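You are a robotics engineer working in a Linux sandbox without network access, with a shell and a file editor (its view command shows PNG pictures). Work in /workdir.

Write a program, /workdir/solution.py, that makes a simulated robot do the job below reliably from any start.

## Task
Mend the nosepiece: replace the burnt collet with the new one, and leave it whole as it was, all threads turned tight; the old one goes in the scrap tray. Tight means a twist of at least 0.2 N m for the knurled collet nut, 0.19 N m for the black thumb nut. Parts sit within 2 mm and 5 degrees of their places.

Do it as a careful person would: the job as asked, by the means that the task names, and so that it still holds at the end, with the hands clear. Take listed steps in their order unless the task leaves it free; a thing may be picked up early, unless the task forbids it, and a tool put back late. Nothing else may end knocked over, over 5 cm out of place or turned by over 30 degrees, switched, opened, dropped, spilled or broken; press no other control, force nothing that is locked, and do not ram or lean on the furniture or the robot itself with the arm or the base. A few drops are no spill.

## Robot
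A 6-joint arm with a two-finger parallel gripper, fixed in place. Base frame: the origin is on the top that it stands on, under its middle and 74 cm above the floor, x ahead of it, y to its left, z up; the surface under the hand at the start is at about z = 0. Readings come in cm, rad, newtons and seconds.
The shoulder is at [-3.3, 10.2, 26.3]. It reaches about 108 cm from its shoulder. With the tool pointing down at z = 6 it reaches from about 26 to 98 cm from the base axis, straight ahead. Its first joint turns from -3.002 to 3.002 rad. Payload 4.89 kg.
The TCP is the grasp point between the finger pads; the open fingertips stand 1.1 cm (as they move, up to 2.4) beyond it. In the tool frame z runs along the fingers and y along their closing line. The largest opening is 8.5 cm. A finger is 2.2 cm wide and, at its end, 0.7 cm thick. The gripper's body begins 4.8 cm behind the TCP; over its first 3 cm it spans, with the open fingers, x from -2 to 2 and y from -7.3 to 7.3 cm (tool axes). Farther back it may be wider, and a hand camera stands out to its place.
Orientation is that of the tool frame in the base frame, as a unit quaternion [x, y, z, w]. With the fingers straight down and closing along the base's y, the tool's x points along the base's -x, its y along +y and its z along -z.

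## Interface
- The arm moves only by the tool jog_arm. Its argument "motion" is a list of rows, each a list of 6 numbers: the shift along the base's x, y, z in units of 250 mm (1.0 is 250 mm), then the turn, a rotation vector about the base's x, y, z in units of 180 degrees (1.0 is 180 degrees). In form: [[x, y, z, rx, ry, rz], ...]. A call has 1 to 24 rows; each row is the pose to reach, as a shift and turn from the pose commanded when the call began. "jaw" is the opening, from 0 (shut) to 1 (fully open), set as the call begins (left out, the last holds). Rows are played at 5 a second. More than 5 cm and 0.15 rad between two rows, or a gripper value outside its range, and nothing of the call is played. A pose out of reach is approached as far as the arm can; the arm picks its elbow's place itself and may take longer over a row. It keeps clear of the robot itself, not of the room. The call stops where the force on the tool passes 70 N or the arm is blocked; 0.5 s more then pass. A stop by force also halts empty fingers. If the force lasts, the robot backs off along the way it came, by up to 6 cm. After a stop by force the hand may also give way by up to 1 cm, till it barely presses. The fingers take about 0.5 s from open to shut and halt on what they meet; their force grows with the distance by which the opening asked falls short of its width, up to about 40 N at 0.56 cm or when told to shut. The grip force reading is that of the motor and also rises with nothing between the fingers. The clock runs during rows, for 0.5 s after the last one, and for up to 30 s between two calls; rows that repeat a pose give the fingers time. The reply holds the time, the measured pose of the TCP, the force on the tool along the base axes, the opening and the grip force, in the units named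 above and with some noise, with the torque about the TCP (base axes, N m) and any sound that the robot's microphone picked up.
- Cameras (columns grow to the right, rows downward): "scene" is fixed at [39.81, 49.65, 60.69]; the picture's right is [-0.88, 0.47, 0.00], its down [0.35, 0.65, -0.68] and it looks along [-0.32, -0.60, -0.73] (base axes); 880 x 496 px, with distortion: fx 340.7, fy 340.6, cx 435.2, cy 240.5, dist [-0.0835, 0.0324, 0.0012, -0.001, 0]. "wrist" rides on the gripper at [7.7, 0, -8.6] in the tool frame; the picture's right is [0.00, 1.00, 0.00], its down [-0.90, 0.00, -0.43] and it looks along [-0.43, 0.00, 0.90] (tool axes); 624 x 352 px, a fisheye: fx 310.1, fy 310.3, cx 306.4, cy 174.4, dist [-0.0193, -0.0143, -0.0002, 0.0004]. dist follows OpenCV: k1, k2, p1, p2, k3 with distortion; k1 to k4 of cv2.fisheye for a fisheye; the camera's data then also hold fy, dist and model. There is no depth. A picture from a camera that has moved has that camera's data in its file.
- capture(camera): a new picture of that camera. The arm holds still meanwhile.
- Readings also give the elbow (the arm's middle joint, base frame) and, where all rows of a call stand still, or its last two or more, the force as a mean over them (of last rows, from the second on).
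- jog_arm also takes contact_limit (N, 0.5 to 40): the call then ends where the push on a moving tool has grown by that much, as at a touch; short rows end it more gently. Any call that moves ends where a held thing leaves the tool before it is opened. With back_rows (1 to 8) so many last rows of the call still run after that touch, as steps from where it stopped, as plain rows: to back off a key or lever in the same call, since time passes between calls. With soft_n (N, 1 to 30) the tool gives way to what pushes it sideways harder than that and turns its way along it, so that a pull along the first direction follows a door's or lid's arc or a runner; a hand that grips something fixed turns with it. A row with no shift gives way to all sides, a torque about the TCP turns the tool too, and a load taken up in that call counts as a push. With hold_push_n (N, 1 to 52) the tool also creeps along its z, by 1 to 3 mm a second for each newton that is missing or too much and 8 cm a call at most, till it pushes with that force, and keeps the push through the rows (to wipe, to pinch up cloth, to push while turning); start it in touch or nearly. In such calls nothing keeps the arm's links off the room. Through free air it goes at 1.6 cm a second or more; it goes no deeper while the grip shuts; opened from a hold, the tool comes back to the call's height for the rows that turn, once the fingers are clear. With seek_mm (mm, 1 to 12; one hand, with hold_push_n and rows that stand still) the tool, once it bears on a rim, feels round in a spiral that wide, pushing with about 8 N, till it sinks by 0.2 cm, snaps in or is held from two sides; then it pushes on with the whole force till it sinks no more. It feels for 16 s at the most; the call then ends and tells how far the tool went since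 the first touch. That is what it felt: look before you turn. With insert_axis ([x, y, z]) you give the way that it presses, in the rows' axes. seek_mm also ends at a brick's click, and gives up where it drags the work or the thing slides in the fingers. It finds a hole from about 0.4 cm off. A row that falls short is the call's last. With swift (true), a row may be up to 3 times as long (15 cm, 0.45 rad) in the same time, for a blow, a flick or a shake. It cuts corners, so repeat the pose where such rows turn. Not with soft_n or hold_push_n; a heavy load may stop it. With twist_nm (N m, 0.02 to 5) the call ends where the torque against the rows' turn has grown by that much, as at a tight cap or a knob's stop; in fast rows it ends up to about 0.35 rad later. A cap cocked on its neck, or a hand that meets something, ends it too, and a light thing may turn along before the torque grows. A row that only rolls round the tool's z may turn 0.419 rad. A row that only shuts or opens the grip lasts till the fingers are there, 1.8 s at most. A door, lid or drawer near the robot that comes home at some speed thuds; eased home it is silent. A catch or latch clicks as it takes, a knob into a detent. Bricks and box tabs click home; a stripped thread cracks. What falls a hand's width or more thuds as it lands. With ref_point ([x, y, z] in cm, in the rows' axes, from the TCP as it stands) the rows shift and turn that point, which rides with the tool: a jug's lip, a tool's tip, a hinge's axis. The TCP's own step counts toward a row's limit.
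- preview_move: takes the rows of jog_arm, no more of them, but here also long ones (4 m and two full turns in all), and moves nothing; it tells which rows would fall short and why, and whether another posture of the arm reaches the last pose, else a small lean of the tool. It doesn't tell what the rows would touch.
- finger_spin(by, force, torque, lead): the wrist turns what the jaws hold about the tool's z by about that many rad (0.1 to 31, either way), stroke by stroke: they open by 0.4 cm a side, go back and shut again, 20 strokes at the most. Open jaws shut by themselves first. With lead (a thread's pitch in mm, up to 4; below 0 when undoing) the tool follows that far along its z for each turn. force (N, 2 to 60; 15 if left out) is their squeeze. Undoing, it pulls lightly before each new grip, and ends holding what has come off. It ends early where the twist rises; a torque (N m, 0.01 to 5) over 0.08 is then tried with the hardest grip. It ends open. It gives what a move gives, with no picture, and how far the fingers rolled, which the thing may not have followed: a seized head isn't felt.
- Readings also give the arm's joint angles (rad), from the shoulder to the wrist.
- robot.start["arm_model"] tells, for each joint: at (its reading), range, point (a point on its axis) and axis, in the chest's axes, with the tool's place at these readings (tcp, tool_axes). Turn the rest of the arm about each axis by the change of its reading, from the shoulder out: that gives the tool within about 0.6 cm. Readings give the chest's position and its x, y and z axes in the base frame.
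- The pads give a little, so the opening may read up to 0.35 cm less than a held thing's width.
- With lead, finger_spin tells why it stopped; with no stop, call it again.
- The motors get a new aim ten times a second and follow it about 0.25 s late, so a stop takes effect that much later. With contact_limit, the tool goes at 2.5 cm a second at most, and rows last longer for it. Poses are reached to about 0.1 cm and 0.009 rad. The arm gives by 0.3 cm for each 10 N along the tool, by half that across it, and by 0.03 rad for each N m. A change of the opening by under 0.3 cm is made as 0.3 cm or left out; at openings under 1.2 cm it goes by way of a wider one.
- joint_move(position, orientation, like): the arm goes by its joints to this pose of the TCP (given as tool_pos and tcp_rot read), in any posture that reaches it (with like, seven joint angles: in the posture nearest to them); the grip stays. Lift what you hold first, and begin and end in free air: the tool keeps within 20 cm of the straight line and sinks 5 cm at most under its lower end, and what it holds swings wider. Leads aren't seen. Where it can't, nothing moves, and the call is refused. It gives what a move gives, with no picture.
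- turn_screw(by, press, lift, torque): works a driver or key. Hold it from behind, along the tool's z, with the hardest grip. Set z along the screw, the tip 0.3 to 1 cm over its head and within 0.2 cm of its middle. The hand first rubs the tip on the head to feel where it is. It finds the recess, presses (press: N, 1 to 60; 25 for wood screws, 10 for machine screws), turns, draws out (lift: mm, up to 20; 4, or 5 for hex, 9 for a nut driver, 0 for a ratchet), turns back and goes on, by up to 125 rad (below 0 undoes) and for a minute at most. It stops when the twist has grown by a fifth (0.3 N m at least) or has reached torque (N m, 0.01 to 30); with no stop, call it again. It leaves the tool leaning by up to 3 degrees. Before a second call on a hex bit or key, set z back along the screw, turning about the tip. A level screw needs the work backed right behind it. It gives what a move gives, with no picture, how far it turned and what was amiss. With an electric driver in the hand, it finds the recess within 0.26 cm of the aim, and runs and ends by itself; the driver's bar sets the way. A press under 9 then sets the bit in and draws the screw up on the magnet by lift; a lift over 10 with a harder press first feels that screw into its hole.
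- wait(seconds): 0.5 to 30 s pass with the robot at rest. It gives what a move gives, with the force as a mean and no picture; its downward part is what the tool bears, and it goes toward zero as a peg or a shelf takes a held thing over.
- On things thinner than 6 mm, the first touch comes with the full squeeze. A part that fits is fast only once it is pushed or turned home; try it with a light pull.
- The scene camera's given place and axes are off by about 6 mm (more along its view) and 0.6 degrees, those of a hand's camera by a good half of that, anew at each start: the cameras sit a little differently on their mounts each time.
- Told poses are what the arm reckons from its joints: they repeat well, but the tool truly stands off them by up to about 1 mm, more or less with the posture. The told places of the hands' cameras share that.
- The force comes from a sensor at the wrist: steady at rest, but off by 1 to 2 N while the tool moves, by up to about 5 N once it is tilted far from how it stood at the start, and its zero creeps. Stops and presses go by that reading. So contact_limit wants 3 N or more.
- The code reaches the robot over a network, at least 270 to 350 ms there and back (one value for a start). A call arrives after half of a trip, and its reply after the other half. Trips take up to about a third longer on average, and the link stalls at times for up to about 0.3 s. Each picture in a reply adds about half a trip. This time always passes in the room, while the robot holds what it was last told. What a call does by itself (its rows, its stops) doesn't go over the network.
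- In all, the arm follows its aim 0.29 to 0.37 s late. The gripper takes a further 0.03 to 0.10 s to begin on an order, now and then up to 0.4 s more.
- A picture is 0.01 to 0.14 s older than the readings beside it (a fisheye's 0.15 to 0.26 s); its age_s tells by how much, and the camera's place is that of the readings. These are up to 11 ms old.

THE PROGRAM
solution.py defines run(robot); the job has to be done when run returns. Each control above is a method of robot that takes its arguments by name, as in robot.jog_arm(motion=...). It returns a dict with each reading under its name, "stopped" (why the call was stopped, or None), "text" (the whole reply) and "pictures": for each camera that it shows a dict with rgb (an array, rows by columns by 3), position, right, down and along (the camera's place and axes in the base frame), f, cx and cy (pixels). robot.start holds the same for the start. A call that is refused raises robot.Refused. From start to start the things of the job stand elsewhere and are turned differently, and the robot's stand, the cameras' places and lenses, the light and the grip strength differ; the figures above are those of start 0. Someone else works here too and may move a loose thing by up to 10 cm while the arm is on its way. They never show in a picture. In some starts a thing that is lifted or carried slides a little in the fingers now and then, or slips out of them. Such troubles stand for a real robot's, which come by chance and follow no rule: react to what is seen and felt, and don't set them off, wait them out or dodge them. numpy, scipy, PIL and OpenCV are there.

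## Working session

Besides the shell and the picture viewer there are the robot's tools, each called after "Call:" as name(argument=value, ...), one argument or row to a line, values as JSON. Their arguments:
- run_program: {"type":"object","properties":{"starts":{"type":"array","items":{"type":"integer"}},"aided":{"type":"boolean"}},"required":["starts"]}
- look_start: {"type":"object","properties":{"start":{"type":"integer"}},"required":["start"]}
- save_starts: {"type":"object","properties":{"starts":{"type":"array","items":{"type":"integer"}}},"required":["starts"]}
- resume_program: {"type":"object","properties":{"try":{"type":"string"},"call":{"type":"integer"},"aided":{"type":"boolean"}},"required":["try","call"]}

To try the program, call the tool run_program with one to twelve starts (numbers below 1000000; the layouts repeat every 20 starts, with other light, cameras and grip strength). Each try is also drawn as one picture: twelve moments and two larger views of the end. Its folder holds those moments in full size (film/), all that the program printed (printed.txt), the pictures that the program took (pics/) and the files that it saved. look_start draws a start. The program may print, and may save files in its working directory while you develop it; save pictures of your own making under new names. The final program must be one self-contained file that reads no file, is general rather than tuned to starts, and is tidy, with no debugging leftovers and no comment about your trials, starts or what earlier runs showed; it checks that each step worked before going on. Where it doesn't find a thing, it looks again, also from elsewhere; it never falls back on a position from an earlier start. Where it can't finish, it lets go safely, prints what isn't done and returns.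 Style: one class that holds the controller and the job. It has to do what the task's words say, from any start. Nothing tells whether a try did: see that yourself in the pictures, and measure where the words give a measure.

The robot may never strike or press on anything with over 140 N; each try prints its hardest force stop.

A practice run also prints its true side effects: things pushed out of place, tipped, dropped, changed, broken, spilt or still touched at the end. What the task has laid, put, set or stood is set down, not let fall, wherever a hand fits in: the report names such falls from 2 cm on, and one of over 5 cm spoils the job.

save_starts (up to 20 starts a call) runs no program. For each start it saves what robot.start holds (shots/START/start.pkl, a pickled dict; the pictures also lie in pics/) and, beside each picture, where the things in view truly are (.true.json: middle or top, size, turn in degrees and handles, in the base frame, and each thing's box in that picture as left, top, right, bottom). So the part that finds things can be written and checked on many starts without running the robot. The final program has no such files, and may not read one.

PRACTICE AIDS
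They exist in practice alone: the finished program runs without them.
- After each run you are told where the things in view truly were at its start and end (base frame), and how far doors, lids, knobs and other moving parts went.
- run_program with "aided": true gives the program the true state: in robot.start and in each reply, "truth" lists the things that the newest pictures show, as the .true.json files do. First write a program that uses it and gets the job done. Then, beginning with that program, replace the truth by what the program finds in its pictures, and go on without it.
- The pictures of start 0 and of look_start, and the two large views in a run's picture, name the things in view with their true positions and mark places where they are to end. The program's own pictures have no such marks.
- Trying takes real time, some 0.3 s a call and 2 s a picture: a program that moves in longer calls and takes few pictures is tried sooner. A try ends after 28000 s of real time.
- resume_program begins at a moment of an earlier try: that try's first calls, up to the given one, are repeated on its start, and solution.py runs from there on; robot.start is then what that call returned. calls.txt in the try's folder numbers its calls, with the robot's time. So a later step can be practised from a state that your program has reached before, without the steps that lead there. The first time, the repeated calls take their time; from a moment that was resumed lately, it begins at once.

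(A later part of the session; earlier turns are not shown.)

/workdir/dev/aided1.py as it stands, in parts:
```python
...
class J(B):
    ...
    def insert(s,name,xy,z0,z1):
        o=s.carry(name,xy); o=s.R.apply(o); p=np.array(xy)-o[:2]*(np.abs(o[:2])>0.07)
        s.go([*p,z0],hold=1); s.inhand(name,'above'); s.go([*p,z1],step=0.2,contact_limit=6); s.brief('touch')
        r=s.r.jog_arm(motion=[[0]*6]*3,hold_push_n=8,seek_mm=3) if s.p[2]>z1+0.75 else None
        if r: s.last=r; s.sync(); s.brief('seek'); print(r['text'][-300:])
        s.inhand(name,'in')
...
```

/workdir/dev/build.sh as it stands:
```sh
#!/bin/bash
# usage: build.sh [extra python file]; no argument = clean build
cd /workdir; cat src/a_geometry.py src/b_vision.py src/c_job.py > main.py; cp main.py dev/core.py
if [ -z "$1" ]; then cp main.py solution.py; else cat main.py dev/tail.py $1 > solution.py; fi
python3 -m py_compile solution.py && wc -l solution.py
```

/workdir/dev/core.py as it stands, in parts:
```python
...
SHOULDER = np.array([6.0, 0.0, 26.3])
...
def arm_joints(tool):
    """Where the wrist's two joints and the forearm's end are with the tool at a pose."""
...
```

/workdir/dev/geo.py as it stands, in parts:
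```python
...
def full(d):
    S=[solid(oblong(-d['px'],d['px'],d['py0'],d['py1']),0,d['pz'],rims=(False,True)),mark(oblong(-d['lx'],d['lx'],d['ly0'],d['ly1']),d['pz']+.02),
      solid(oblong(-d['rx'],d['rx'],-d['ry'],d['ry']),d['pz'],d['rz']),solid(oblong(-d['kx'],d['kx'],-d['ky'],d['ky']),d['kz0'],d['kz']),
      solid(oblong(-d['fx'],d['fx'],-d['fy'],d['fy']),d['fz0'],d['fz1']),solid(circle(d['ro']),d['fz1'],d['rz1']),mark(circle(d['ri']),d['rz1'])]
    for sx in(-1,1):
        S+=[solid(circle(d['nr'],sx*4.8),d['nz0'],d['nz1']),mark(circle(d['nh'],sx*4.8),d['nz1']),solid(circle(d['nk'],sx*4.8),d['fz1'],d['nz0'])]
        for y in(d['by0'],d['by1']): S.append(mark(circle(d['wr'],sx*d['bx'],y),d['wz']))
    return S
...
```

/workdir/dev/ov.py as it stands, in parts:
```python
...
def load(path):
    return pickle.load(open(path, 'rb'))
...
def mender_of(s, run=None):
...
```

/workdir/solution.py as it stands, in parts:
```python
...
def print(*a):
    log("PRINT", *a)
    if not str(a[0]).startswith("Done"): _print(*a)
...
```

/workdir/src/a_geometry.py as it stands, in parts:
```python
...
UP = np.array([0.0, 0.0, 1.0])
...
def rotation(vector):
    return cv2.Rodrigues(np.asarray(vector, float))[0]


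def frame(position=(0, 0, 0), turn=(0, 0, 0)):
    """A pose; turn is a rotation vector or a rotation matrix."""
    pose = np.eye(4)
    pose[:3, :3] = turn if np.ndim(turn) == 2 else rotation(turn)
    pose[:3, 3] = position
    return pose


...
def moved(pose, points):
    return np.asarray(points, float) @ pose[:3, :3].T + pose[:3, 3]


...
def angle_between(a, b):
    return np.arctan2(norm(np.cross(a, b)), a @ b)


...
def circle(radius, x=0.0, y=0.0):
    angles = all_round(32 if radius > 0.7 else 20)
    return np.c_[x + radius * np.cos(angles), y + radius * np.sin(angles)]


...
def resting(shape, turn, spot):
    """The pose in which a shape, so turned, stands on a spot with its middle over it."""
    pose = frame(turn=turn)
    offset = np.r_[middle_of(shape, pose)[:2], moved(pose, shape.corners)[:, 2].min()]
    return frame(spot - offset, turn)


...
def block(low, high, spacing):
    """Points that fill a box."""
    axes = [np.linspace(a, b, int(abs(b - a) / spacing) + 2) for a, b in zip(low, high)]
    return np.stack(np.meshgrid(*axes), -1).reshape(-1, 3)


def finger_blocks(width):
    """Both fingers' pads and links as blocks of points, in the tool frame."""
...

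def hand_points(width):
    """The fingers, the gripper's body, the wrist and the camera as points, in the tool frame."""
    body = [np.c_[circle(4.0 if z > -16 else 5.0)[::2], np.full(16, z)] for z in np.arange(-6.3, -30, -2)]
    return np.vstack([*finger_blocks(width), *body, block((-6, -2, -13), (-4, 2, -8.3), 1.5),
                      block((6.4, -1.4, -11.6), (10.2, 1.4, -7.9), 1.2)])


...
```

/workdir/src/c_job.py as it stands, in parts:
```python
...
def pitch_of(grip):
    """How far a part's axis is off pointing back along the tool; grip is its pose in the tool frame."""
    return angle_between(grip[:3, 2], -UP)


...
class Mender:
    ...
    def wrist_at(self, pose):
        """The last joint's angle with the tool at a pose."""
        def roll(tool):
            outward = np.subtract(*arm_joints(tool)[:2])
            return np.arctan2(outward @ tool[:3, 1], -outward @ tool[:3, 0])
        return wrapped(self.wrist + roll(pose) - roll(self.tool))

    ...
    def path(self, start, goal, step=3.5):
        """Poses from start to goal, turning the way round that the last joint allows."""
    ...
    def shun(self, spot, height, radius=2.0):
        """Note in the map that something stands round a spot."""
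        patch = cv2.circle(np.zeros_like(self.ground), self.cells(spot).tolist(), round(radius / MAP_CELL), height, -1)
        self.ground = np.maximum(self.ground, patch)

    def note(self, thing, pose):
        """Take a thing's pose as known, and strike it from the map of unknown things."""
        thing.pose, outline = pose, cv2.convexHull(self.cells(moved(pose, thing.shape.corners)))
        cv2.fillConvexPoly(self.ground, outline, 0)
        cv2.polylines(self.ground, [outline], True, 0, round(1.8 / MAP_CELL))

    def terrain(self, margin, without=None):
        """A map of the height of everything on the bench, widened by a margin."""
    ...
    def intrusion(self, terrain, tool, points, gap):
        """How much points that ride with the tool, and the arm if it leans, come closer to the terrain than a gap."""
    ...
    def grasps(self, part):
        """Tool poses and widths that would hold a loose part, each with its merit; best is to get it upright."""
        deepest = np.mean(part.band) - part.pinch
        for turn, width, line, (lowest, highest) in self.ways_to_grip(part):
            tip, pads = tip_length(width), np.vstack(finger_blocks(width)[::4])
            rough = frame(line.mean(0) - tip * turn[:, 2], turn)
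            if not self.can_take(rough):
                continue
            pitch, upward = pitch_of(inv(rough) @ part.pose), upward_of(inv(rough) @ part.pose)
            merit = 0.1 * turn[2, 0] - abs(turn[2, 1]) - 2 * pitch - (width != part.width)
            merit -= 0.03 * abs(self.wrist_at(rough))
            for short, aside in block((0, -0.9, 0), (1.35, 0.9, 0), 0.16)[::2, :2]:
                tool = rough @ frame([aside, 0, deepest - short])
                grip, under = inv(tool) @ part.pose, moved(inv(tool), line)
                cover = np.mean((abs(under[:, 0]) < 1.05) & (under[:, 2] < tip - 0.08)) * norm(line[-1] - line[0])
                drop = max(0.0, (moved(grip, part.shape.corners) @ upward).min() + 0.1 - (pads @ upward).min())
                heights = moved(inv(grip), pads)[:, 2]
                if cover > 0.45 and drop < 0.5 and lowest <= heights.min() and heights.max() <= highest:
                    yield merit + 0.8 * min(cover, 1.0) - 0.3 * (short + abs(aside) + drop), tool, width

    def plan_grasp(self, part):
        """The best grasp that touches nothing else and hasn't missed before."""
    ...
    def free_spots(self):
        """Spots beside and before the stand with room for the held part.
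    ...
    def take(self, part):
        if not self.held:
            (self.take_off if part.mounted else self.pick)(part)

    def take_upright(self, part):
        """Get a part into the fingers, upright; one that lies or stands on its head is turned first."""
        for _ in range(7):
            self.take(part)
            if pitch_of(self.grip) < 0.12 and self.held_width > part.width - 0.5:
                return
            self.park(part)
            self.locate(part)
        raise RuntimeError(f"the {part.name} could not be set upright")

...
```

View /workdir/viz/g.png

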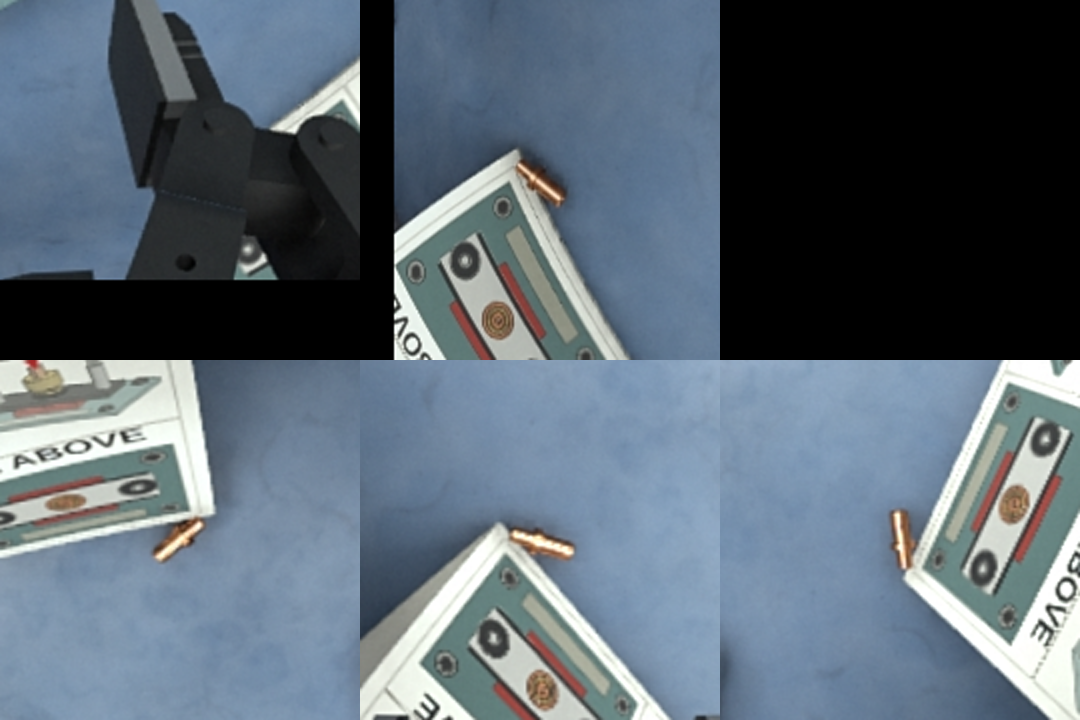

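```bash
cd /workdir && for s in 620 621 623 625 633 636 639; do echo == $s; grep -v "settle left\|free?\|still\|sight\|slide\|felt 4\|identify" runs/041_start$s/log.txt | grep -A1 "plan new collet w \(0.92\|1.7\|4.0\)\|move_away" | grep -v "^--" | cut -c1-120; done
```

```text
== 620
t  636 s040   plan new collet w 1.7 z 2.92 slant 15 pitch 80 [ 1.73 -0.    2.46] q6 1.80 intr 0.00 2.2s
t  673 s044   release new collet at [-11.06 -10.96   0.82] tilt 90
t 1430 s131   plan new collet w 4.0 z 5.07 slant 15 pitch 90 [ 0.75 -2.    2.02] q6 1.50 intr 0.00 1.4s
t 1476 s135   release new collet at [ 10.97 -11.94   0.79] tilt 90
== 621
t  587 s036   plan new collet w 1.7 z 2.81 slant 15 pitch 81 [1.58 0.   2.29] q6 -1.95 intr 0.00 7.5s
t  634 s040   release new collet at [ 11.94 -10.96   0.82] tilt 90
t 1055 s103   plan new collet w 0.92 z 4.93 slant 45 pitch 93 [ 0.07 -0.    2.01] q6 1.39 intr 0.00 3.3s
PRINT Trying again: the fingers did not close on the new collet.
t 1098 s108   plan new collet w 1.7 z 4.01 slant 45 pitch 96 [ 1.59 -0.    2.18] q6 1.26 intr 0.00 2.5s
PRINT Trying again: the fingers did not close on the new collet.
t 1456 s164   plan new collet w 0.92 z 3.64 slant 15 pitch 84 [0.23 0.   2.26] q6 1.67 intr 0.00 6.3s
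PRINT Trying again: the new collet has moved.
t 1522 s174   plan new collet w 0.92 z 5.49 slant 46 pitch 121 [-0.02 -0.    2.  ] q6 2.24 intr 0.00 5.8s
PRINT Trying again: the fingers did not close on the new collet.
t 2124 s244   plan new collet w 1.7 z 3.08 slant 17 pitch 95 [-1.29  0.    2.19] q6 -1.34 intr 0.00 3.4s
t 2169 s248   release new collet at [ 11.98 -11.03   0.97] tilt 90
t 2321 s266   plan new collet w 1.7 z 2.79 slant 15 pitch 80 [ 1.58 -0.    2.31] q6 1.65 intr 0.00 3.4s
t 2358 s270   release new collet at [  1.   -25.99   0.93] tilt 90
== 623
t  646 s039   plan new collet w 4.0 z 2.68 slant 6 pitch 90 [-0.9   2.    1.87] q6 1.23 intr 0.00 3.2s
t  692 s043   release new collet at [-15.14  -5.97   0.86] tilt 90
t  981 s078   plan new collet w 4.0 z 2.64 slant 5 pitch 90 [0.45 2.   1.87] q6 1.48 intr 0.00 4.8s
t 1004 s079   felt 5 z 4.08  [0.0, -0.7, 1.1]
t 1020 s082 == move_away foot calls 398
t 1037 s085   plan foot w 2.6 z 3.54 slant 0 pitch 0 [ 0.   -0.    3.55] q6 1.24 intr 0.00 6.4s
t 2342 s231   plan new collet w 0.92 z 3.23 slant 17 pitch 97 [-0.23 -0.    2.26] q6 -1.55 intr 2.85 3.4s
t 2366 s232   felt 5 z 4.05  [2.1, 0.9, 1.8]
t 2383 s235 == move_away right thumb nut calls 888
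t 2401 s238   plan right thumb nut w 2.6 z 3.18 slant 0 pitch 0 [0.15 0.   3.18] q6 0.12 intr 0.00 3.3s
t 2480 s248   plan new collet w 4.0 z 2.68 slant 7 pitch 90 [ 0.9  -2.    1.87] q6 0.10 intr 0.00 2.9s
t 2522 s252   release new collet at [ 17.91 -13.05   0.87] tilt 90
== 625
t  592 s036   plan new collet w 0.92 z 2.92 slant 15 pitch 82 [-0.23  0.    1.85] q6 -0.23 intr 0.00 6.3s
t  630 s040   release new collet at [  9.94 -24.03   0.89] tilt 90
t 1045 s088   plan new collet w 4.0 z 3.60 slant 6 pitch 90 [ 0.6  -2.    2.02] q6 1.06 intr 0.00 6.1s
t 1089 s092   release new collet at [ 12.03 -12.     0.31] tilt 90
== 633
t  607 s038   plan new collet w 4.0 z 2.62 slant 7 pitch 90 [-0.9   2.    1.87] q6 1.55 intr 0.00 3.1s
t  650 s042   release new collet at [ 10.02 -12.07   0.85] tilt 90
t  869 s068   plan new collet w 4.0 z 2.72 slant 16 pitch 90 [0.   2.   2.02] q6 -1.72 intr 0.00 5.7s
t  911 s072   release new collet at [-18.93   0.03   0.8 ] tilt 90
t 1084 s093   plan new collet w 4.0 z 2.61 slant 6 pitch 90 [-0.3  -2.    1.87] q6 -1.43 intr 0.00 7.0s
t 1129 s097   release new collet at [ 12.04 -12.05   0.89] tilt 90
t 1675 s160   plan new collet w 1.7 z 2.77 slant 15 pitch 90 [1.6  0.   2.04] q6 -1.71 intr 0.00 4.4s
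t 1719 s164   release new collet at [-20.     0.06   0.85] tilt 90
t 2334 s235   plan new collet w 4.0 z 2.47 slant 45 pitch 90 [-0.6  -2.    2.17] q6 1.35 intr 7.96 2.6s
t 2360 s236   felt 5 z 2.57  [0.8, -1.1, 2.1]
t 2377 s239   plan new collet w 4.0 z 2.53 slant 17 pitch 90 [-0.45  2.    2.02] q6 -1.55 intr 2.45 2.3s
t 2396 s240   felt 5 z 2.70  [-0.2, -0.7, 1.3]
t 2413 s243   plan new collet w 4.0 z 2.55 slant 17 pitch 90 [-0.45  2.    2.02] q6 -1.55 intr 1.73 2.5s
t 2438 s244   felt 5 z 2.63  [0.7, -0.4, 0.1]
t 2455 s247   plan new collet w 4.0 z 2.60 slant 16 pitch 90 [-0.45  2.    2.02] q6 -1.55 intr 0.46 2.0s
t 2498 s251   release new collet at [-21.95   0.02   0.86] tilt 90
== 636
t  758 s051   plan new collet w 1.7 z 3.62 slant 15 pitch 105 [1.55 0.   1.62] q6 1.55 intr 0.00 6.7s
t  806 s055   release new collet at [ 11.96 -10.96   0.99] tilt 90
== 639
t 1990 s197   plan new collet w 1.7 z 2.83 slant 45 pitch 59 [1.23 0.   3.  ] q6 -1.25 intr 0.00 4.1s
t 2029 s201   release new collet at [ 13.05 -12.     0.83] tilt 90
```

```bash
cd /workdir && python3 - <<'E'
def rep(a,b):
    global s
    assert s.count(a)==1,(a,s.count(a))
    s=s.replace(a,b)
p='src/a_geometry.py'; s=open(p).read()
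rep('''def hand_points(width):
    """The fingers, the gripper's body, the wrist and the camera as points, in the tool frame."""
    body = [np.c_[circle(4.0 if z > -16 else 5.0)[::2], np.full(16, z)] for z in np.arange(-6.3, -30, -2)]
    return np.vstack([*finger_blocks(width), *body, block((-6, -2, -13), (-4, 2, -8.3), 1.5),
                      block((6.4, -1.4, -11.6), (10.2, 1.4, -7.9), 1.2)])
''','''# The gripper's body, the wrist and the camera as points, in the tool frame.
BODY = np.vstack([*[np.c_[circle(4.0 if z > -16 else 5.0)[::2], np.full(16, z)] for z in np.arange(-6.3, -30, -2)],
                  block((-6, -2, -13), (-4, 2, -8.3), 1.5), block((6.4, -1.4, -11.6), (10.2, 1.4, -7.9), 1.2)])


def hand_points(width):
    return np.vstack([*finger_blocks(width), BODY])
''')
open(p,'w').write(s)
p='src/c_job.py'; s=open(p).read()
rep('''            merit -= 0.03 * abs(self.wrist_at(rough))
''','''            merit -= 0.03 * abs(self.wrist_at(rough))
            floor = min((pads @ upward).min() - 0.1, (BODY @ upward).min() - 0.5)
''')
rep("drop = max(0.0, (moved(grip, part.shape.corners) @ upward).min() + 0.1 - (pads @ upward).min())","drop = max(0.0, (moved(grip, part.shape.corners) @ upward).min() - floor)")
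rep('''        for _ in range(7):
            self.take(part)
            if pitch_of(self.grip) < 0.12 and self.held_width > part.width - 0.5:
                return
''','''        for attempt in range(8):
            self.take(part)
            if pitch_of(self.grip) < 0.12 and self.held_width > part.width - 0.5:
                return
            if attempt > 1:
                self.shun((self.tool @ self.grip)[:3, 3], 0.05)
''')
open(p,'w').write(s)
E
dev/build.sh; awk 'length>120' solution.py
cat > /tmp/t.py <<'E'
import sys,time; sys.path.insert(0,'/workdir/dev')
from ov import *
import final_v1
for run,n in (('041_start627',39),('041_start629',68),('041_start630',77),('040_start616',205),('040_start613',159)):
    run='/workdir/runs/'+run
    s=load(run+'/s%03d.pkl'%n); m=mender_of(s,run); part=m.new
    m.note(part,part.pose); t=time.time(); pose=part.pose
    tool,w=m.plan_grasp(part); g=inv(tool)@pose
    print(run[-12:],w,'slant %.0f pitch %.0f'%(np.degrees(angle_between(tool[:3,2],-UP)),np.degrees(pitch_of(g))),g[:3,3].round(2),m.intrusion(m.terrain(0.15,part),tool,hand_points(w+1.1),0.1),round(time.time()-t,1))
    m.held,m.grip,m.held_width=part,g,w
    print('   park',moved(inv(m.stand),next(m.free_spots())[0]).round(1))
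# other parts in all resting attitudes: same plan as before?
run='/workdir/runs/041_start627'; s=load(run+'/s039.pkl')
for name in ('left thumb nut','collet nut','foot','new collet'):
  for turn in ([0,0,0],[np.pi,0,0],[np.pi/2,0,0],[-np.pi/2,0,0]):
    out=[]
    for cls in (Mender,final_v1.Mender):
        m=mender_of(s,run); 
        if cls is not Mender:
            o=cls(m.robot); o.__dict__.update({k:v for k,v in vars(m).items() if k in('mount','bench','stand','map_centre','ground','inland')}); m=o
        else:
            for t_ in (*m.assembly,m.new,m.tray,m.holder): t_.pose=None
        part={t.name:t for t in (*m.assembly,m.new)}[name]
        part.pose=resting(part.shape,rotation(turn),moved(m.stand,[0,-15,0]))
        tool,w=m.plan_grasp(part); g=inv(tool)@part.pose
        m.held,m.grip,m.held_width=part,g,w
        out.append((w,round(np.degrees(pitch_of(g))),g[:3,3].round(2).tolist(),next(m.free_spots(),None) is not None))
    print(name,np.round(turn,1),out[0],'same' if out[0]==out[1] else out[1])
E
python3 /tmp/t.py
```

```text
1405 solution.py
041_start627 1.7 slant 45 pitch 51 [-0.79  0.    3.19] 0.0 1.0
   park [-12. -19.   0.]
041_start629 1.7 slant 45 pitch 51 [-0.5   0.    2.88] 0.0 1.2
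   park [ -5. -25.   0.]
041_start630 1.7 slant 45 pitch 51 [-0.5  -0.    3.18] 0.0 1.3
   park [ 12. -10.  -0.]
040_start616 0.92 slant 17 pitch 99 [-0.23  0.    2.1 ] 0.0 2.0
   park [ 12. -11.   0.]
040_start613 1.2 slant 45 pitch 52 [-2.16  0.    4.44] 0.0 0.4
   park [ 12. -13.  -0.]
left thumb nut [0 0 0] (2.6, 0, [0.0, -0.0, 3.18], True) same
left thumb nut [3.1 0.  0. ] (2.6, 135, [0.42, 0.0, 1.11], True) same
left thumb nut [1.6 0.  0. ] (2.6, 45, [1.17, 0.0, 3.14], True) same
left thumb nut [-1.6  0.   0. ] (2.6, 45, [1.17, 0.0, 3.14], True) same
collet nut [0 0 0] (3.0, 0, [0.0, -0.0, 2.86], True) same
collet nut [3.1 0.  0. ] (3.0, 135, [0.32, -0.0, 1.52], True) same
collet nut [1.6 0.  0. ] (3.0, 45, [0.62, 0.0, 2.6], True) same
collet nut [-1.6  0.   0. ] (3.0, 45, [0.62, 0.0, 2.6], True) same
foot [0 0 0] (3.4, 0, [0.0, -0.0, 2.51], True) same
foot [3.1 0.  0. ] (3.4, 135, [-0.32, 0.0, 1.75], True) same
foot [1.6 0.  0. ] (2.6, 45, [1.76, 0.0, 3.28], True) same
foot [-1.6  0.   0. ] (2.6, 45, [1.76, 0.0, 3.28], True) same
new collet [0 0 0] (1.2, 0, [0.0, -0.0, 4.68], True) sameTraceback (most recent call last):
  File "/tmp/t.py", line 25, in <module>
    tool,w=m.plan_grasp(part); g=inv(tool)@part.pose
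           ~~~~~~~~~~~~^^^^^^
  File "/workdir/dev/final_v1.py", line 1042, in plan_grasp
    raise InterruptedError(f"what looks like the {part.name} lies where it can't be gripped")
InterruptedError: what looks like the new collet lies where it can't be gripped
```

```bash
cd /workdir && dev/build.sh dev/x_recover.py
```

```text
1525 solution.py
```

Call:
run_program(
  starts=[640,642,647,648,649,650,651,653,654,658],
  aided=true,
)

```text
start 640: the program ran to its end; ended at 2642 s after 1231 calls; force stops 0; side effects: none; picture: runs/042_start640/film.png
truly, at the start (base frame, cm): new collet middle [73.3, 19.8, 2.0], turned 127.0 degrees; aluminium foot middle [75.0, 10.0, 7.6], turned -180.0 degrees; knurled collet nut middle [75.0, 10.0, 5.1], turned -180.0 degrees; black thumb nut middle [79.8, 10.0, 8.6], turned -180.0 degrees; black thumb nut middle [70.2, 10.0, 8.6], turned -180.0 degrees; gun scrap top [51.2, -3.4, 0.4], turned -152.0 degrees; scrap tray middle [51.2, -3.4, 1.5], turned -152.0 degrees; pencil middle [51.0, -32.0, 0.4], turned -168.0 degrees; white collet holder middle [55.0, 12.0, 1.1], turned 180.0 degrees; leaflet middle [93.1, -22.4, 13.3], turned -172.0 degrees
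truly, at the end (base frame, cm): new collet middle [71.5, 10.9, 4.6], turned 128.0 degrees; aluminium foot middle [75.0, 27.0, 1.0], turned -165.0 degrees; knurled collet nut middle [77.0, 21.9, 0.9], turned -60.0 degrees; black thumb nut middle [85.8, 9.9, 1.1], turned 146.0 degrees; black thumb nut middle [64.0, 10.2, 1.1], turned 148.0 degrees; burnt collet middle [51.2, -3.6, 2.4], turned 165.0 degrees; gun scrap top [51.2, -3.4, 0.4], turned -152.0 degrees; white collet holder middle [55.0, 12.0, 1.1], turned 180.0 degrees; scrap tray middle [51.2, -3.4, 1.5], turned -152.0 degrees; leaflet middle [93.1, -22.4, 13.3], turned -172.0 degrees
Trying again: the arm did not get there (out of reach).
Trying again: the new collet has moved.
Trying again: the hand met something on its way to the new collet.
Stopped the new collet is nowhere to be seen
new collet drops 7

start 642: the program ran to its end; ended at 2454 s after 1152 calls; force stops 0; side effects: none; picture: runs/042_start642/film.png
truly, at the start (base frame, cm): new collet middle [64.0, 4.5, 2.0], turned -108.0 degrees; aluminium foot middle [80.0, -5.0, 7.6], turned 0.0 degrees; knurled collet nut middle [80.0, -5.0, 5.1], turned 0.0 degrees; black thumb nut middle [75.2, -5.0, 8.6], turned 0.0 degrees; black thumb nut middle [84.8, -5.0, 8.6], turned 0.0 degrees; gun scrap top [96.3, 14.7, 0.4], turned -9.0 degrees; leaflet middle [57.1, 20.2, 13.3], turned -6.0 degrees
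truly, at the end (base frame, cm): new collet middle [78.3, -1.4, 2.3], turned -30.0 degrees; aluminium foot middle [79.9, -14.9, 1.0], turned -15.0 degrees; knurled collet nut middle [79.0, -20.1, 0.9], turned -18.0 degrees; black thumb nut middle [69.1, -5.0, 1.1], turned -36.0 degrees; black thumb nut middle [91.0, -5.1, 1.1], turned -34.0 degrees; burnt collet middle [96.2, 14.8, 2.4], turned -59.0 degrees; gun scrap top [96.3, 14.7, 0.4], turned -9.0 degrees; white collet holder middle [100.0, -7.0, 1.1], turned 0.0 degrees; leaflet middle [57.1, 20.2, 13.3], turned -6.0 degrees; scrap tray middle [96.3, 14.7, 1.5], turned -9.0 degrees
Trying again: the foot slipped out of the fingers.
Trying again: the new collet slipped out of the fingers.
Trying again: the new collet slipped out of the fingers.
Trying again: the new collet has moved.
Trying again: the fingers did not close on the new collet.
Trying again: the new collet slipped out of the fingers.
new collet drops 7

start 647: the program ran to its end; ended at 2332 s after 1094 calls; force stops 0; side effects: none; picture: runs/042_start647/film.png
truly, at the start (base frame, cm): new collet middle [80.5, 23.1, 2.0], turned 122.0 degrees; aluminium foot middle [75.0, 10.0, 7.6], turned -180.0 degrees; knurled collet nut middle [75.0, 10.0, 5.1], turned -180.0 degrees; black thumb nut middle [79.8, 10.0, 8.6], turned -180.0 degrees; black thumb nut middle [70.2, 10.0, 8.6], turned -180.0 degrees; gun scrap top [55.0, 0.3, 0.4], turned -1.0 degrees; scrap tray middle [55.0, 0.3, 1.5], turned -1.0 degrees; white collet holder middle [55.0, 12.0, 1.1], turned -180.0 degrees
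truly, at the end (base frame, cm): new collet middle [79.4, 19.1, 0.8], turned -148.0 degrees; aluminium foot middle [75.0, 27.1, 1.0], turned -165.0 degrees; knurled collet nut middle [74.9, 20.0, 0.9], turned -135.0 degrees; black thumb nut middle [85.9, 10.0, 1.1], turned 147.0 degrees; black thumb nut middle [63.6, 10.5, 1.1], turned 157.0 degrees; burnt collet middle [54.8, 0.0, 2.4], turned 165.0 degrees; gun scrap top [54.8, 0.2, 0.4], turned -1.0 degrees; white collet holder middle [55.0, 12.0, 1.1], turned -180.0 degrees; leaflet middle [101.2, -13.5, 13.3], turned -178.0 degrees; scrap tray middle [54.8, 0.2, 1.5], turned -1.0 degrees
Trying again: the new collet has moved.
Trying again: the new collet has moved.
Trying again: the hand met something on its way to the new collet.
new collet drops 10

start 648: the program ran to its end; ended at 2319 s after 1080 calls; force stops 0; side effects: none; picture: runs/042_start648/film.png
truly, at the start (base frame, cm): new collet middle [89.3, -15.4, 2.0], turned -151.0 degrees; aluminium foot middle [75.0, -10.0, 7.6], turned -180.0 degrees; knurled collet nut middle [75.0, -10.0, 5.1], turned -180.0 degrees; black thumb nut middle [79.8, -10.0, 8.6], turned -180.0 degrees; black thumb nut middle [70.2, -10.0, 8.6], turned -180.0 degrees; gun scrap top [54.9, -23.6, 0.4], turned 175.0 degrees; white collet holder middle [55.0, -8.0, 1.1], turned 180.0 degrees; scrap tray middle [54.9, -23.6, 1.5], turned 175.0 degrees; leaflet middle [85.1, -35.9, 13.3], turned -178.0 degrees
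truly, at the end (base frame, cm): new collet middle [66.7, 0.6, 0.8], turned -94.0 degrees; aluminium foot middle [75.0, 7.1, 1.0], turned 180.0 degrees; knurled collet nut middle [75.0, 0.0, 0.9], turned -135.0 degrees; black thumb nut middle [86.1, -10.5, 1.1], turned -161.0 degrees; black thumb nut middle [70.2, 0.0, 1.1], turned 159.0 degrees; burnt collet middle [54.9, -23.8, 2.4], turned 135.0 degrees; gun scrap top [54.9, -23.6, 0.4], turned 175.0 degrees; white collet holder middle [55.0, -8.0, 1.1], turned -180.0 degrees; scrap tray middle [54.9, -23.6, 1.5], turned 175.0 degrees; leaflet middle [85.1, -35.9, 13.3], turned -178.0 degrees
Trying again: the hand met something on its way to the new collet.
new collet drops 9

start 649: the program ran to its end; ended at 2532 s after 1217 calls; force stops 0; side effects: none; picture: runs/042_start649/film.png
truly, at the start (base frame, cm): new collet middle [68.1, 16.1, 2.0], turned -130.0 degrees; aluminium foot middle [75.0, 0.0, 7.6], turned -180.0 degrees; knurled collet nut middle [75.0, 0.0, 5.1], turned -180.0 degrees; black thumb nut middle [79.8, 0.0, 8.6], turned -180.0 degrees; black thumb nut middle [70.2, 0.0, 8.6], turned -180.0 degrees; gun scrap top [50.0, -9.3, 0.4], turned -178.0 degrees; scrap tray middle [50.0, -9.3, 1.5], turned -178.0 degrees; white collet holder middle [55.0, 2.0, 1.1], turned -180.0 degrees
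truly, at the end (base frame, cm): new collet middle [70.7, 8.2, 0.8], turned -76.0 degrees; aluminium foot middle [77.0, 17.1, 1.0], turned 180.0 degrees; knurled collet nut middle [75.0, 10.1, 0.9], turned -125.0 degrees; black thumb nut middle [86.2, -0.1, 1.1], turned 140.0 degrees; black thumb nut middle [64.0, 8.1, 1.1], turned 111.0 degrees; burnt collet middle [50.3, -9.4, 2.4], turned 150.0 degrees; gun scrap top [50.0, -9.3, 0.4], turned -178.0 degrees; white collet holder middle [55.0, 2.0, 1.1], turned -180.0 degrees; scrap tray middle [50.0, -9.3, 1.5], turned -178.0 degrees; leaflet middle [95.5, -23.1, 13.3], turned -177.0 degrees
Trying again: the new collet slipped out of the fingers.
Trying again: the arm did not get there (stopped in row 3: the held thing left the tool; the commanded pose is now the measured one).
Trying again: the hand met something on its way to the new collet.
new collet drops 11

start 650: the program ran to its end; ended at 3522 s after 1536 calls; force stops 0; side effects: none; picture: runs/042_start650/film.png
truly, at the start (base frame, cm): new collet middle [70.8, -15.1, 2.0], turned 178.0 degrees; aluminium foot middle [75.0, 0.0, 7.6], turned -180.0 degrees; knurled collet nut middle [75.0, 0.0, 5.1], turned -180.0 degrees; black thumb nut middle [79.8, 0.0, 8.6], turned -180.0 degrees; black thumb nut middle [70.2, 0.0, 8.6], turned -180.0 degrees; gun scrap top [52.4, -10.7, 0.4], turned -152.0 degrees; scrap tray middle [52.4, -10.7, 1.5], turned -152.0 degrees; two-way radio middle [28.0, -39.0, 9.3], turned -168.0 degrees; white collet holder middle [55.0, 2.0, 1.1], turned -180.0 degrees; pencil middle [51.0, -42.0, 0.4], turned -168.0 degrees
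truly, at the end (base frame, cm): new collet middle [76.5, 0.8, 4.6], turned 56.0 degrees; aluminium foot middle [75.0, 17.1, 1.0], turned -180.0 degrees; knurled collet nut middle [74.9, 10.0, 0.9], turned -125.0 degrees; black thumb nut middle [85.9, 0.1, 1.1], turned 139.0 degrees; black thumb nut middle [63.8, 0.0, 1.1], turned 142.0 degrees; burnt collet middle [52.5, -10.8, 2.4], turned 151.0 degrees; gun scrap top [52.4, -10.7, 0.4], turned -152.0 degrees; white collet holder middle [55.0, 2.0, 1.1], turned -180.0 degrees; leaflet middle [90.4, -30.9, 13.3], turned -178.0 degrees; scrap tray middle [52.4, -10.7, 1.5], turned -152.0 degrees
Trying again: the new collet has moved.
Trying again: the new collet has moved.
Trying again: the new collet has moved.
Trying again: the new collet has moved.
Trying again: the new collet has moved.
Stopped the new collet is nowhere to be seen
new collet drops 3

start 651: the program ran to its end; ended at 2640 s after 1253 calls; force stops 0; side effects: none; picture: runs/042_start651/film.png
truly, at the start (base frame, cm): new collet middle [71.4, -5.8, 2.0], turned 115.0 degrees; aluminium foot middle [75.0, 0.0, 7.6], turned -180.0 degrees; knurled collet nut middle [75.0, 0.0, 5.1], turned -180.0 degrees; black thumb nut middle [79.8, 0.0, 8.6], turned -180.0 degrees; black thumb nut middle [70.2, 0.0, 8.6], turned -180.0 degrees; gun scrap top [60.5, -18.2, 0.4], turned -178.0 degrees
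truly, at the end (base frame, cm): new collet middle [74.6, -0.1, 5.6], turned -85.0 degrees; aluminium foot middle [75.0, 17.0, 1.0], turned 180.0 degrees; knurled collet nut middle [75.0, 10.0, 0.9], turned -125.0 degrees; black thumb nut middle [85.9, -0.1, 1.1], turned 135.0 degrees; black thumb nut middle [64.0, 0.0, 1.1], turned 139.0 degrees; burnt collet middle [60.6, -18.3, 2.4], turned 150.0 degrees; gun scrap top [60.4, -18.2, 0.4], turned -178.0 degrees; white collet holder middle [55.0, 2.0, 1.1], turned 180.0 degrees; scrap tray middle [60.4, -18.2, 1.5], turned -178.0 degrees; leaflet middle [103.5, -24.0, 13.3], turned 169.0 degrees
Trying again: the new collet slipped out of the fingers.
Trying again: the fingers did not close on the new collet.
Stopped the new collet is nowhere to be seen
new collet drops 9

start 653: the program ran to its end; ended at 2481 s after 1184 calls; force stops 0; side effects: none; picture: runs/042_start653/film.png
truly, at the start (base frame, cm): new collet middle [65.8, -0.2, 2.0], turned 90.0 degrees; aluminium foot middle [80.0, -5.0, 7.6], turned 0.0 degrees; knurled collet nut middle [80.0, -5.0, 5.1], turned 0.0 degrees; black thumb nut middle [75.2, -5.0, 8.6], turned 0.0 degrees; black thumb nut middle [84.8, -5.0, 8.6], turned 0.0 degrees; gun scrap top [95.7, 8.8, 0.4], turned -7.0 degrees; leaflet middle [60.8, 19.1, 13.3], turned -8.0 degrees
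truly, at the end (base frame, cm): new collet middle [87.8, 2.7, 0.8], turned -97.0 degrees; aluminium foot middle [80.1, -22.1, 1.0], turned -30.0 degrees; knurled collet nut middle [80.1, -15.1, 0.9], turned 34.0 degrees; black thumb nut middle [69.0, -5.0, 1.1], turned -37.0 degrees; black thumb nut middle [91.2, -4.8, 1.1], turned -33.0 degrees; burnt collet middle [95.8, 8.9, 2.4], turned 0.0 degrees; gun scrap top [95.7, 8.8, 0.4], turned -8.0 degrees; white collet holder middle [100.0, -7.0, 1.1], turned 0.0 degrees; scrap tray middle [95.7, 8.8, 1.5], turned -8.0 degrees; leaflet middle [60.8, 19.1, 13.3], turned -8.0 degrees
Trying again: the new collet slipped out of the fingers.
Trying again: the new collet slipped out of the fingers.
Trying again: the new collet slipped out of the fingers.
Trying again: the new collet slipped out of the fingers.
Trying again: the new collet slipped out of the fingers.
new collet drops 10

start 654: the program ran to its end; ended at 2322 s after 1167 calls; force stops 0; side effects: none; picture: runs/042_start654/film.png
truly, at the start (base frame, cm): new collet middle [55.0, 16.5, 2.0], turned 110.0 degrees; aluminium foot middle [75.0, 0.0, 7.6], turned -180.0 degrees; knurled collet nut middle [75.0, 0.0, 5.1], turned -180.0 degrees; black thumb nut middle [79.8, 0.0, 8.6], turned -180.0 degrees; black thumb nut middle [70.2, 0.0, 8.6], turned -180.0 degrees; gun scrap top [53.7, -13.8, 0.4], turned -175.0 degrees; white collet holder middle [55.0, 2.0, 1.1], turned 180.0 degrees
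truly, at the end (base frame, cm): new collet middle [71.8, 1.9, 4.6], turned 17.0 degrees; aluminium foot middle [74.9, 17.0, 1.0], turned -180.0 degrees; knurled collet nut middle [75.0, 10.1, 0.9], turned -125.0 degrees; black thumb nut middle [86.1, 0.1, 1.1], turned 137.0 degrees; black thumb nut middle [63.9, -0.1, 1.1], turned 142.0 degrees; burnt collet middle [53.8, -13.7, 2.4], turned 150.0 degrees; gun scrap top [53.7, -13.8, 0.4], turned -175.0 degrees; white collet holder middle [55.0, 2.0, 1.1], turned 180.0 degrees; scrap tray middle [53.7, -13.8, 1.5], turned -175.0 degrees; leaflet middle [99.9, -22.6, 13.3], turned -160.0 degrees
new collet drops 12

start 658: the program ran to its end; ended at 3028 s after 1519 calls; force stops 0; side effects: pressed on gun head with the arm or base; picture: runs/042_start658/film.png
truly, at the start (base frame, cm): new collet middle [66.4, 19.3, 2.0], turned 167.0 degrees; aluminium foot middle [75.0, 0.0, 7.6], turned -180.0 degrees; knurled collet nut middle [75.0, 0.0, 5.1], turned -180.0 degrees; black thumb nut middle [79.8, 0.0, 8.6], turned -180.0 degrees; black thumb nut middle [70.2, 0.0, 8.6], turned -180.0 degrees; gun scrap top [52.0, -14.3, 0.4], turned -163.0 degrees; two-way radio middle [28.0, -39.0, 9.3], turned -168.0 degrees; pencil middle [51.0, -42.0, 0.4], turned -168.0 degrees; scrap tray middle [52.0, -14.3, 1.5], turned -163.0 degrees
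truly, at the end (base frame, cm): new collet middle [93.0, 5.1, 0.8], turned -115.0 degrees; aluminium foot middle [76.0, 17.0, 1.0], turned -180.0 degrees; knurled collet nut middle [75.0, 10.1, 0.9], turned -125.0 degrees; black thumb nut middle [86.1, 0.1, 1.1], turned 141.0 degrees; black thumb nut middle [64.0, 0.0, 1.1], turned 143.0 degrees; burnt collet middle [51.9, -14.4, 2.4], turned 150.0 degrees; gun scrap top [52.0, -14.3, 0.4], turned -163.0 degrees; leaflet middle [84.0, -23.4, 13.3], turned 165.0 degrees; white collet holder middle [55.0, 2.0, 1.1], turned 180.0 degrees
Trying again: the hand met something on its way to the new collet.
Trying again: the hand met something on its way to the new collet.
Trying again: the arm did not get there (stopped in row 1: the arm was blocked (forearm on something outside); the commanded pose is now the measured one).
Trying again: the hand met something on its way to the new collet.
Trying again: the hand met something on its way to the new collet.
Trying again: the hand met something on its way to the new collet.
Trying again: the hand met something on its way to the new collet.
Trying again: the hand met something on its way to the new collet.
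Trying again: the hand met something on its way to the new collet.
Trying again: the hand met something on its way to the new collet.
Trying again: the hand met something on its way to the new collet.
Trying again: the hand met something on its way to the new collet.
Trying again: the hand met something on its way to the new collet.
Trying again: the hand met something on its way to the new collet.
Trying again: the hand met something on its way to the new collet.
Trying again: the hand met something on its way to the new collet.
Trying again: the hand met something on its way to the new collet.
Trying again: the hand met something on its way to the new collet.
Trying again: the hand met something on its way to the new collet.
Trying again: the hand met something on its way to the new collet.
Stopped the new collet could not be handled
new collet drops 5
```

```bash
cd /workdir && for s in 640 650 651; do echo == $s; grep -v "settle left\|free?\|still.*True\|sight" runs/042_start$s/log.txt | cut -c1-140 | tac | sed '/DROP/q' | tac | head -13; done; echo == 658;  grep -v "settle left\|free?\|still.*True\|sight\|PRINT Try\|identify" runs/042_start658/log.txt | cut -c1-170 | tac | sed '/DROP/q' | tac | head -16; grep "identify new" runs/042_start658/log.txt | tail -1
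```

```text
== 640
t 2135 s233   DROP new collet [ 3.51 -0.91 11.6 ]
t 2137 s233 == both new collet calls 781
t 2213 s245   identify new collet 0.29 at [ 3.75 -1.9   3.7 ] tilt 97 err [-0.27  1.02 -0.91] true tilt 0 n33 2.5s
t 2250 s251   identify new collet 0.12 at [ 3.69 -1.23  3.58] tilt 83 err [-0.22  0.35 -1.02] true tilt 0 n13 3.0s
t 2267 s254   identify new collet 0.20 at [ 3.97 -1.86  3.67] tilt 98 err [-0.5   0.98 -0.93] true tilt 0 n24 2.0s
t 2305 s260   identify new collet 0.21 at [ 3.75 -1.52  4.09] tilt 0 err [-0.27  0.64 -0.52] true tilt 0 n19 4.4s
t 2342 s266   identify new collet 0.14 at [3.33 1.46 3.05] tilt 91 err [ 0.14 -2.35 -1.56] true tilt 0 n37 1.8s
t 2378 s272   identify new collet 0.13 at [ 4.49 -2.04  3.41] tilt 85 err [-1.01  1.16 -1.2 ] true tilt 0 n25 1.1s
t 2452 s284   identify new collet 0.18 at [ 3.8  -2.44  2.85] tilt 100 err [-0.32  1.56 -1.76] true tilt 0 n31 3.4s
t 2489 s290   identify new collet 0.14 at [ 3.6  -2.31  3.4 ] tilt 90 err [-0.12  1.43 -1.21] true tilt 0 n30 1.8s
t 2505 s293   identify new collet 0.15 at [ 3.83 -2.69  2.06] tilt 102 err [-0.35  1.81 -2.55] true tilt 0 n31 3.0s
t 2545 s299   identify new collet 0.13 at [ 4.09 -1.3   3.59] tilt 93 err [-0.62  0.42 -1.02] true tilt 0 n19 1.4s
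t 2580 s305   identify new collet 0.12 at [ 3.56 -3.04  3.36] tilt 107 err [-0.08  2.16 -1.25] true tilt 0 n37 1.4s
== 650
t  991 s076   DROP new collet [-2.13 -0.73 11.86]
t  993 s076 == both new collet calls 391
t 1071 s088   identify new collet 0.15 at [-1.23 -2.26  2.52] tilt 80 err [-0.44  1.56 -2.17] true tilt 16 n27 2.0s
t 1129 s097   identify new collet 0.14 at [-0.95 -2.12  3.58] tilt 85 err [-0.72  1.4  -1.11] true tilt 16 n28 3.6s
t 1187 s106   identify new collet 0.18 at [-1.86 -1.05  4.42] tilt 126 err [ 0.2   0.34 -0.28] true tilt 16 n35 2.6s
t 1204 s109   identify new collet 0.11 at [ 0.41 -1.95  3.12] tilt 72 err [-2.08  1.23 -1.56] true tilt 16 n25 1.5s
t 1222 s112   identify new collet 0.00 None n1 0.0s
t 1298 s124   identify new collet 0.21 at [-1.06 -1.72  3.28] tilt 106 err [-0.61  1.   -1.42] true tilt 16 n28 2.0s
t 1298 s124   plan new collet w 1.2 z 4.60 slant 45 pitch 61 [2.56 0.   3.78] q6 -1.91 intr 0.00 1.5s
t 1311 s125   still new collet False at [-1.06 -1.72  3.28] tilt 106 err [-0.61  1.   -1.42] true tilt 16
PRINT Trying again: the new collet has moved.
t 1328 s128   identify new collet 0.24 at [-1.23 -1.44  3.44] tilt 111 err [-0.44  0.73 -1.26] true tilt 16 n34 3.4s
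t 1407 s140   identify new collet 0.18 at [-1.03 -1.84  3.19] tilt 104 err [-0.65  1.13 -1.5 ] true tilt 16 n37 4.3s
== 651
t 2000 s198   DROP new collet [-4.53 -0.46 12.  ]
t 2002 s198 == both new collet calls 782
t 2039 s204   identify new collet 0.15 at [-0.27 -0.3   4.81] tilt 11 err [ 0.68  0.35 -0.75] true tilt 92 n39 3.3s
t 2097 s213   identify new collet 0.18 at [-0.08  0.04  5.33] tilt 0 err [ 0.49  0.01 -0.23] true tilt 92 n32 5.4s
t 2115 s216   identify new collet 0.16 at [-0.29  0.02  5.08] tilt 9 err [ 0.7   0.03 -0.49] true tilt 92 n27 3.1s
t 2131 s219   identify new collet 0.15 at [0.01 0.05 5.75] tilt 7 err [0.4  0.   0.18] true tilt 92 n35 5.6s
t 2167 s225   identify new collet 0.14 at [-0.26  0.09  5.41] tilt 7 err [ 0.67 -0.03 -0.15] true tilt 92 n39 4.2s
t 2208 s231   identify new collet 0.12 at [0.01 0.01 6.05] tilt 6 err [0.4  0.04 0.49] true tilt 92 n27 4.4s
t 2225 s234   identify new collet 0.18 at [-0.18  0.04  5.24] tilt 8 err [ 0.59  0.01 -0.33] true tilt 92 n39 3.2s
t 2242 s237   identify new collet 0.15 at [-0.25  0.06  5.48] tilt 5 err [ 0.66 -0.   -0.09] true tilt 92 n35 6.6s
t 2302 s246   identify new collet 0.15 at [-0.27  0.05  5.53] tilt 8 err [ 0.68  0.   -0.03] true tilt 92 n39 4.1s
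t 2338 s252   identify new collet 0.14 at [ 0.12 -0.12  4.86] tilt 0 err [ 0.29  0.17 -0.7 ] true tilt 92 n39 3.2s
t 2395 s261   identify new collet 0.16 at [-0.06  0.04  5.29] tilt 0 err [ 0.47  0.02 -0.28] true tilt 92 n32 3.1s
== 658
t 1139 s103   DROP new collet [-1.33  5.39 11.82]
t 1140 s103 == both new collet calls 471
t 1178 s109   plan new collet w 0.92 z 3.16 slant 17 pitch 96 [-0.07  0.    2.28] q6 -0.77 intr 0.00 1.7s
t 1200 s113   slide new collet 0.00 at [-17.97  -3.99   6.89] tilt 90 err [ 0.01  0.03 -0.04] true tilt 91
t 1207 s113   felt 4 z 3.13 base 0.80 [-0.2, 0.1, 0.6]
t 1208 s113   release new collet at [-18.    -3.98   0.83] tilt 90
t 1226 s116   plan new collet w 1.2 z 2.64 slant 45 pitch 52 [2.15 0.   4.46] q6 -2.76 intr 0.00 1.5s
t 1240 s117   felt 5 z 5.60  [0.7, 0.1, -0.9]
t 1256 s120   plan new collet w 1.2 z 2.89 slant 15 pitch 81 [-3.04  0.    2.79] q6 0.44 intr 0.00 2.1s
t 1280 s124   slide new collet 0.00 at [-17.99  -5.04   6.89] tilt 90 err [0.04 0.08 0.06] true tilt 89
t 1287 s124   felt 4 z 3.10 base 0.82 [0.1, -0.1, 0.1]
t 1288 s124   release new collet at [-18.02  -4.98   0.86] tilt 90
t 1307 s127   plan new collet w 1.2 z 2.66 slant 45 pitch 52 [-2.14  0.    4.47] q6 0.17 intr 0.00 0.8s
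t 1327 s128   felt 5 z 4.70  [0.4, 0.6, -2.0]
t 1346 s131   plan new collet w 1.2 z 2.90 slant 15 pitch 82 [-3.05  0.    2.76] q6 0.19 intr 0.00 2.2s
t 1376 s135   slide new collet 0.00 at [-17.99  -5.02   6.85] tilt 90 err [-0.07  0.06  0.01] true tilt 89
t 2999 s325   identify new collet 0.50 at [-17.97  -5.08   0.81] tilt 96 err [ 0.03  0.02 -0.02] true tilt 96 n37 1.6s
```

```bash
cd /workdir && ls runs/042_start658 | grep -v "^s[0-9]" ; grep -n "STOP" runs/042_start658/log.txt | cut -c1-220; grep -n "blocked" runs/042_start658/calls.txt | head -5 | cut -c1-300; head -3 runs/042_start658/calls.txt | cut -c1-200; python3 - <<'E'
import sys; sys.path.insert(0,'dev')
from ov import *
run='runs/042_start658'
for n in (117,128):
    s=load(run+'/s%03d.pkl'%n); m=mender_of(s,run); part=m.new; m.note(part,part.pose)
    tool,w=m.plan_grasp(part)
    print(tool[:3,3].round(1), tool[:3,2].round(2), [moved(inv(m.stand),j).round(1) for j in arm_joints(tool)], [j.round(1) for j in arm_joints(tool)], norm(arm_joints(tool)[2]-SHOULDER))
import pickle,glob
st=pickle.load(open(glob.glob('shots/*/start.pkl')[0],'rb'))
for j in st['arm_model']['joints'] if isinstance(st['arm_model'],dict) and 'joints' in st['arm_model'] else [st['arm_model']]: print(j)
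E
```

```text
calls.txt
film
film.png
ground.pkl
ground.png
log.txt
pics
printed.txt
solution.py
173:t 1424 s139   STOP stopped in row 1: the arm was blocked (forearm on something outside); the commanded pose is now the measured one [89.86  5.41  4.  ]
1 1.2 s jog_arm
2 5.0 s jog_arm
3 5.3 s capture
[90.6  5.5  2.6] [ 0.62 -0.35 -0.71] [array([ -0.7, -13.9,  19.8]), array([  6.9, -13.8,  13.3]), array([ 6.8, -1.1, 13.3])] [array([75.7, 13.9, 19.8]), array([68.2, 13.9, 13.2]), array([68.3,  1.2, 13.2])] 63.65153503488712
[90.4  5.8  2.7] [ 0.68 -0.19 -0.71] [array([  1.1, -10.5,  19.8]), array([  8.3, -10.8,  12.9]), array([ 8.8,  1.9, 12.9])] [array([73.9, 10.5, 19.8]), array([66.8, 10.8, 12.8]), array([66.2, -1.9, 12.8])] 61.74577581670599
{'at': [-0.88802, -0.09669, 0.0, 1.86209, 1.76505, 1.57045, -0.88802], 'range': [[-2.96706, 2.96706], [-1.65806, 1.95477], [0.0, 0.0], [0.03491, 2.86234], [-1.15192, 4.76475], [-2.96706, 2.96706], [-3.05433, 3.05433]], 'point': [[6.0, 0.0, 0.0], [16.71, 8.71, 0.0], [16.71, 8.71, 0.0], [3.95, 3.63, 42.3], [28.22, -26.21, 34.72], [38.07, -18.2, 34.72], [44.38, -25.95, 24.72]], 'axis': [[0.0, 0.0, 1.0], [0.7758, 0.631, 0.0], [0.0, 0.0, 0.0], [0.7758, 0.631, 0.0], [-0.7758, -0.631, 0.0], [-0.631, 0.7758, 0.0003], [0.0, 0.0004, -1.0]], 'slides': [False, False, False, False, False, False, False], 'tcp': [44.38, -25.94, 10.52], 'tool_axes': [[-1.0, 0.0, 0.0], [0.0, 1.0, 0.0004], [0.0, 0.0004, -1.0]]}
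```

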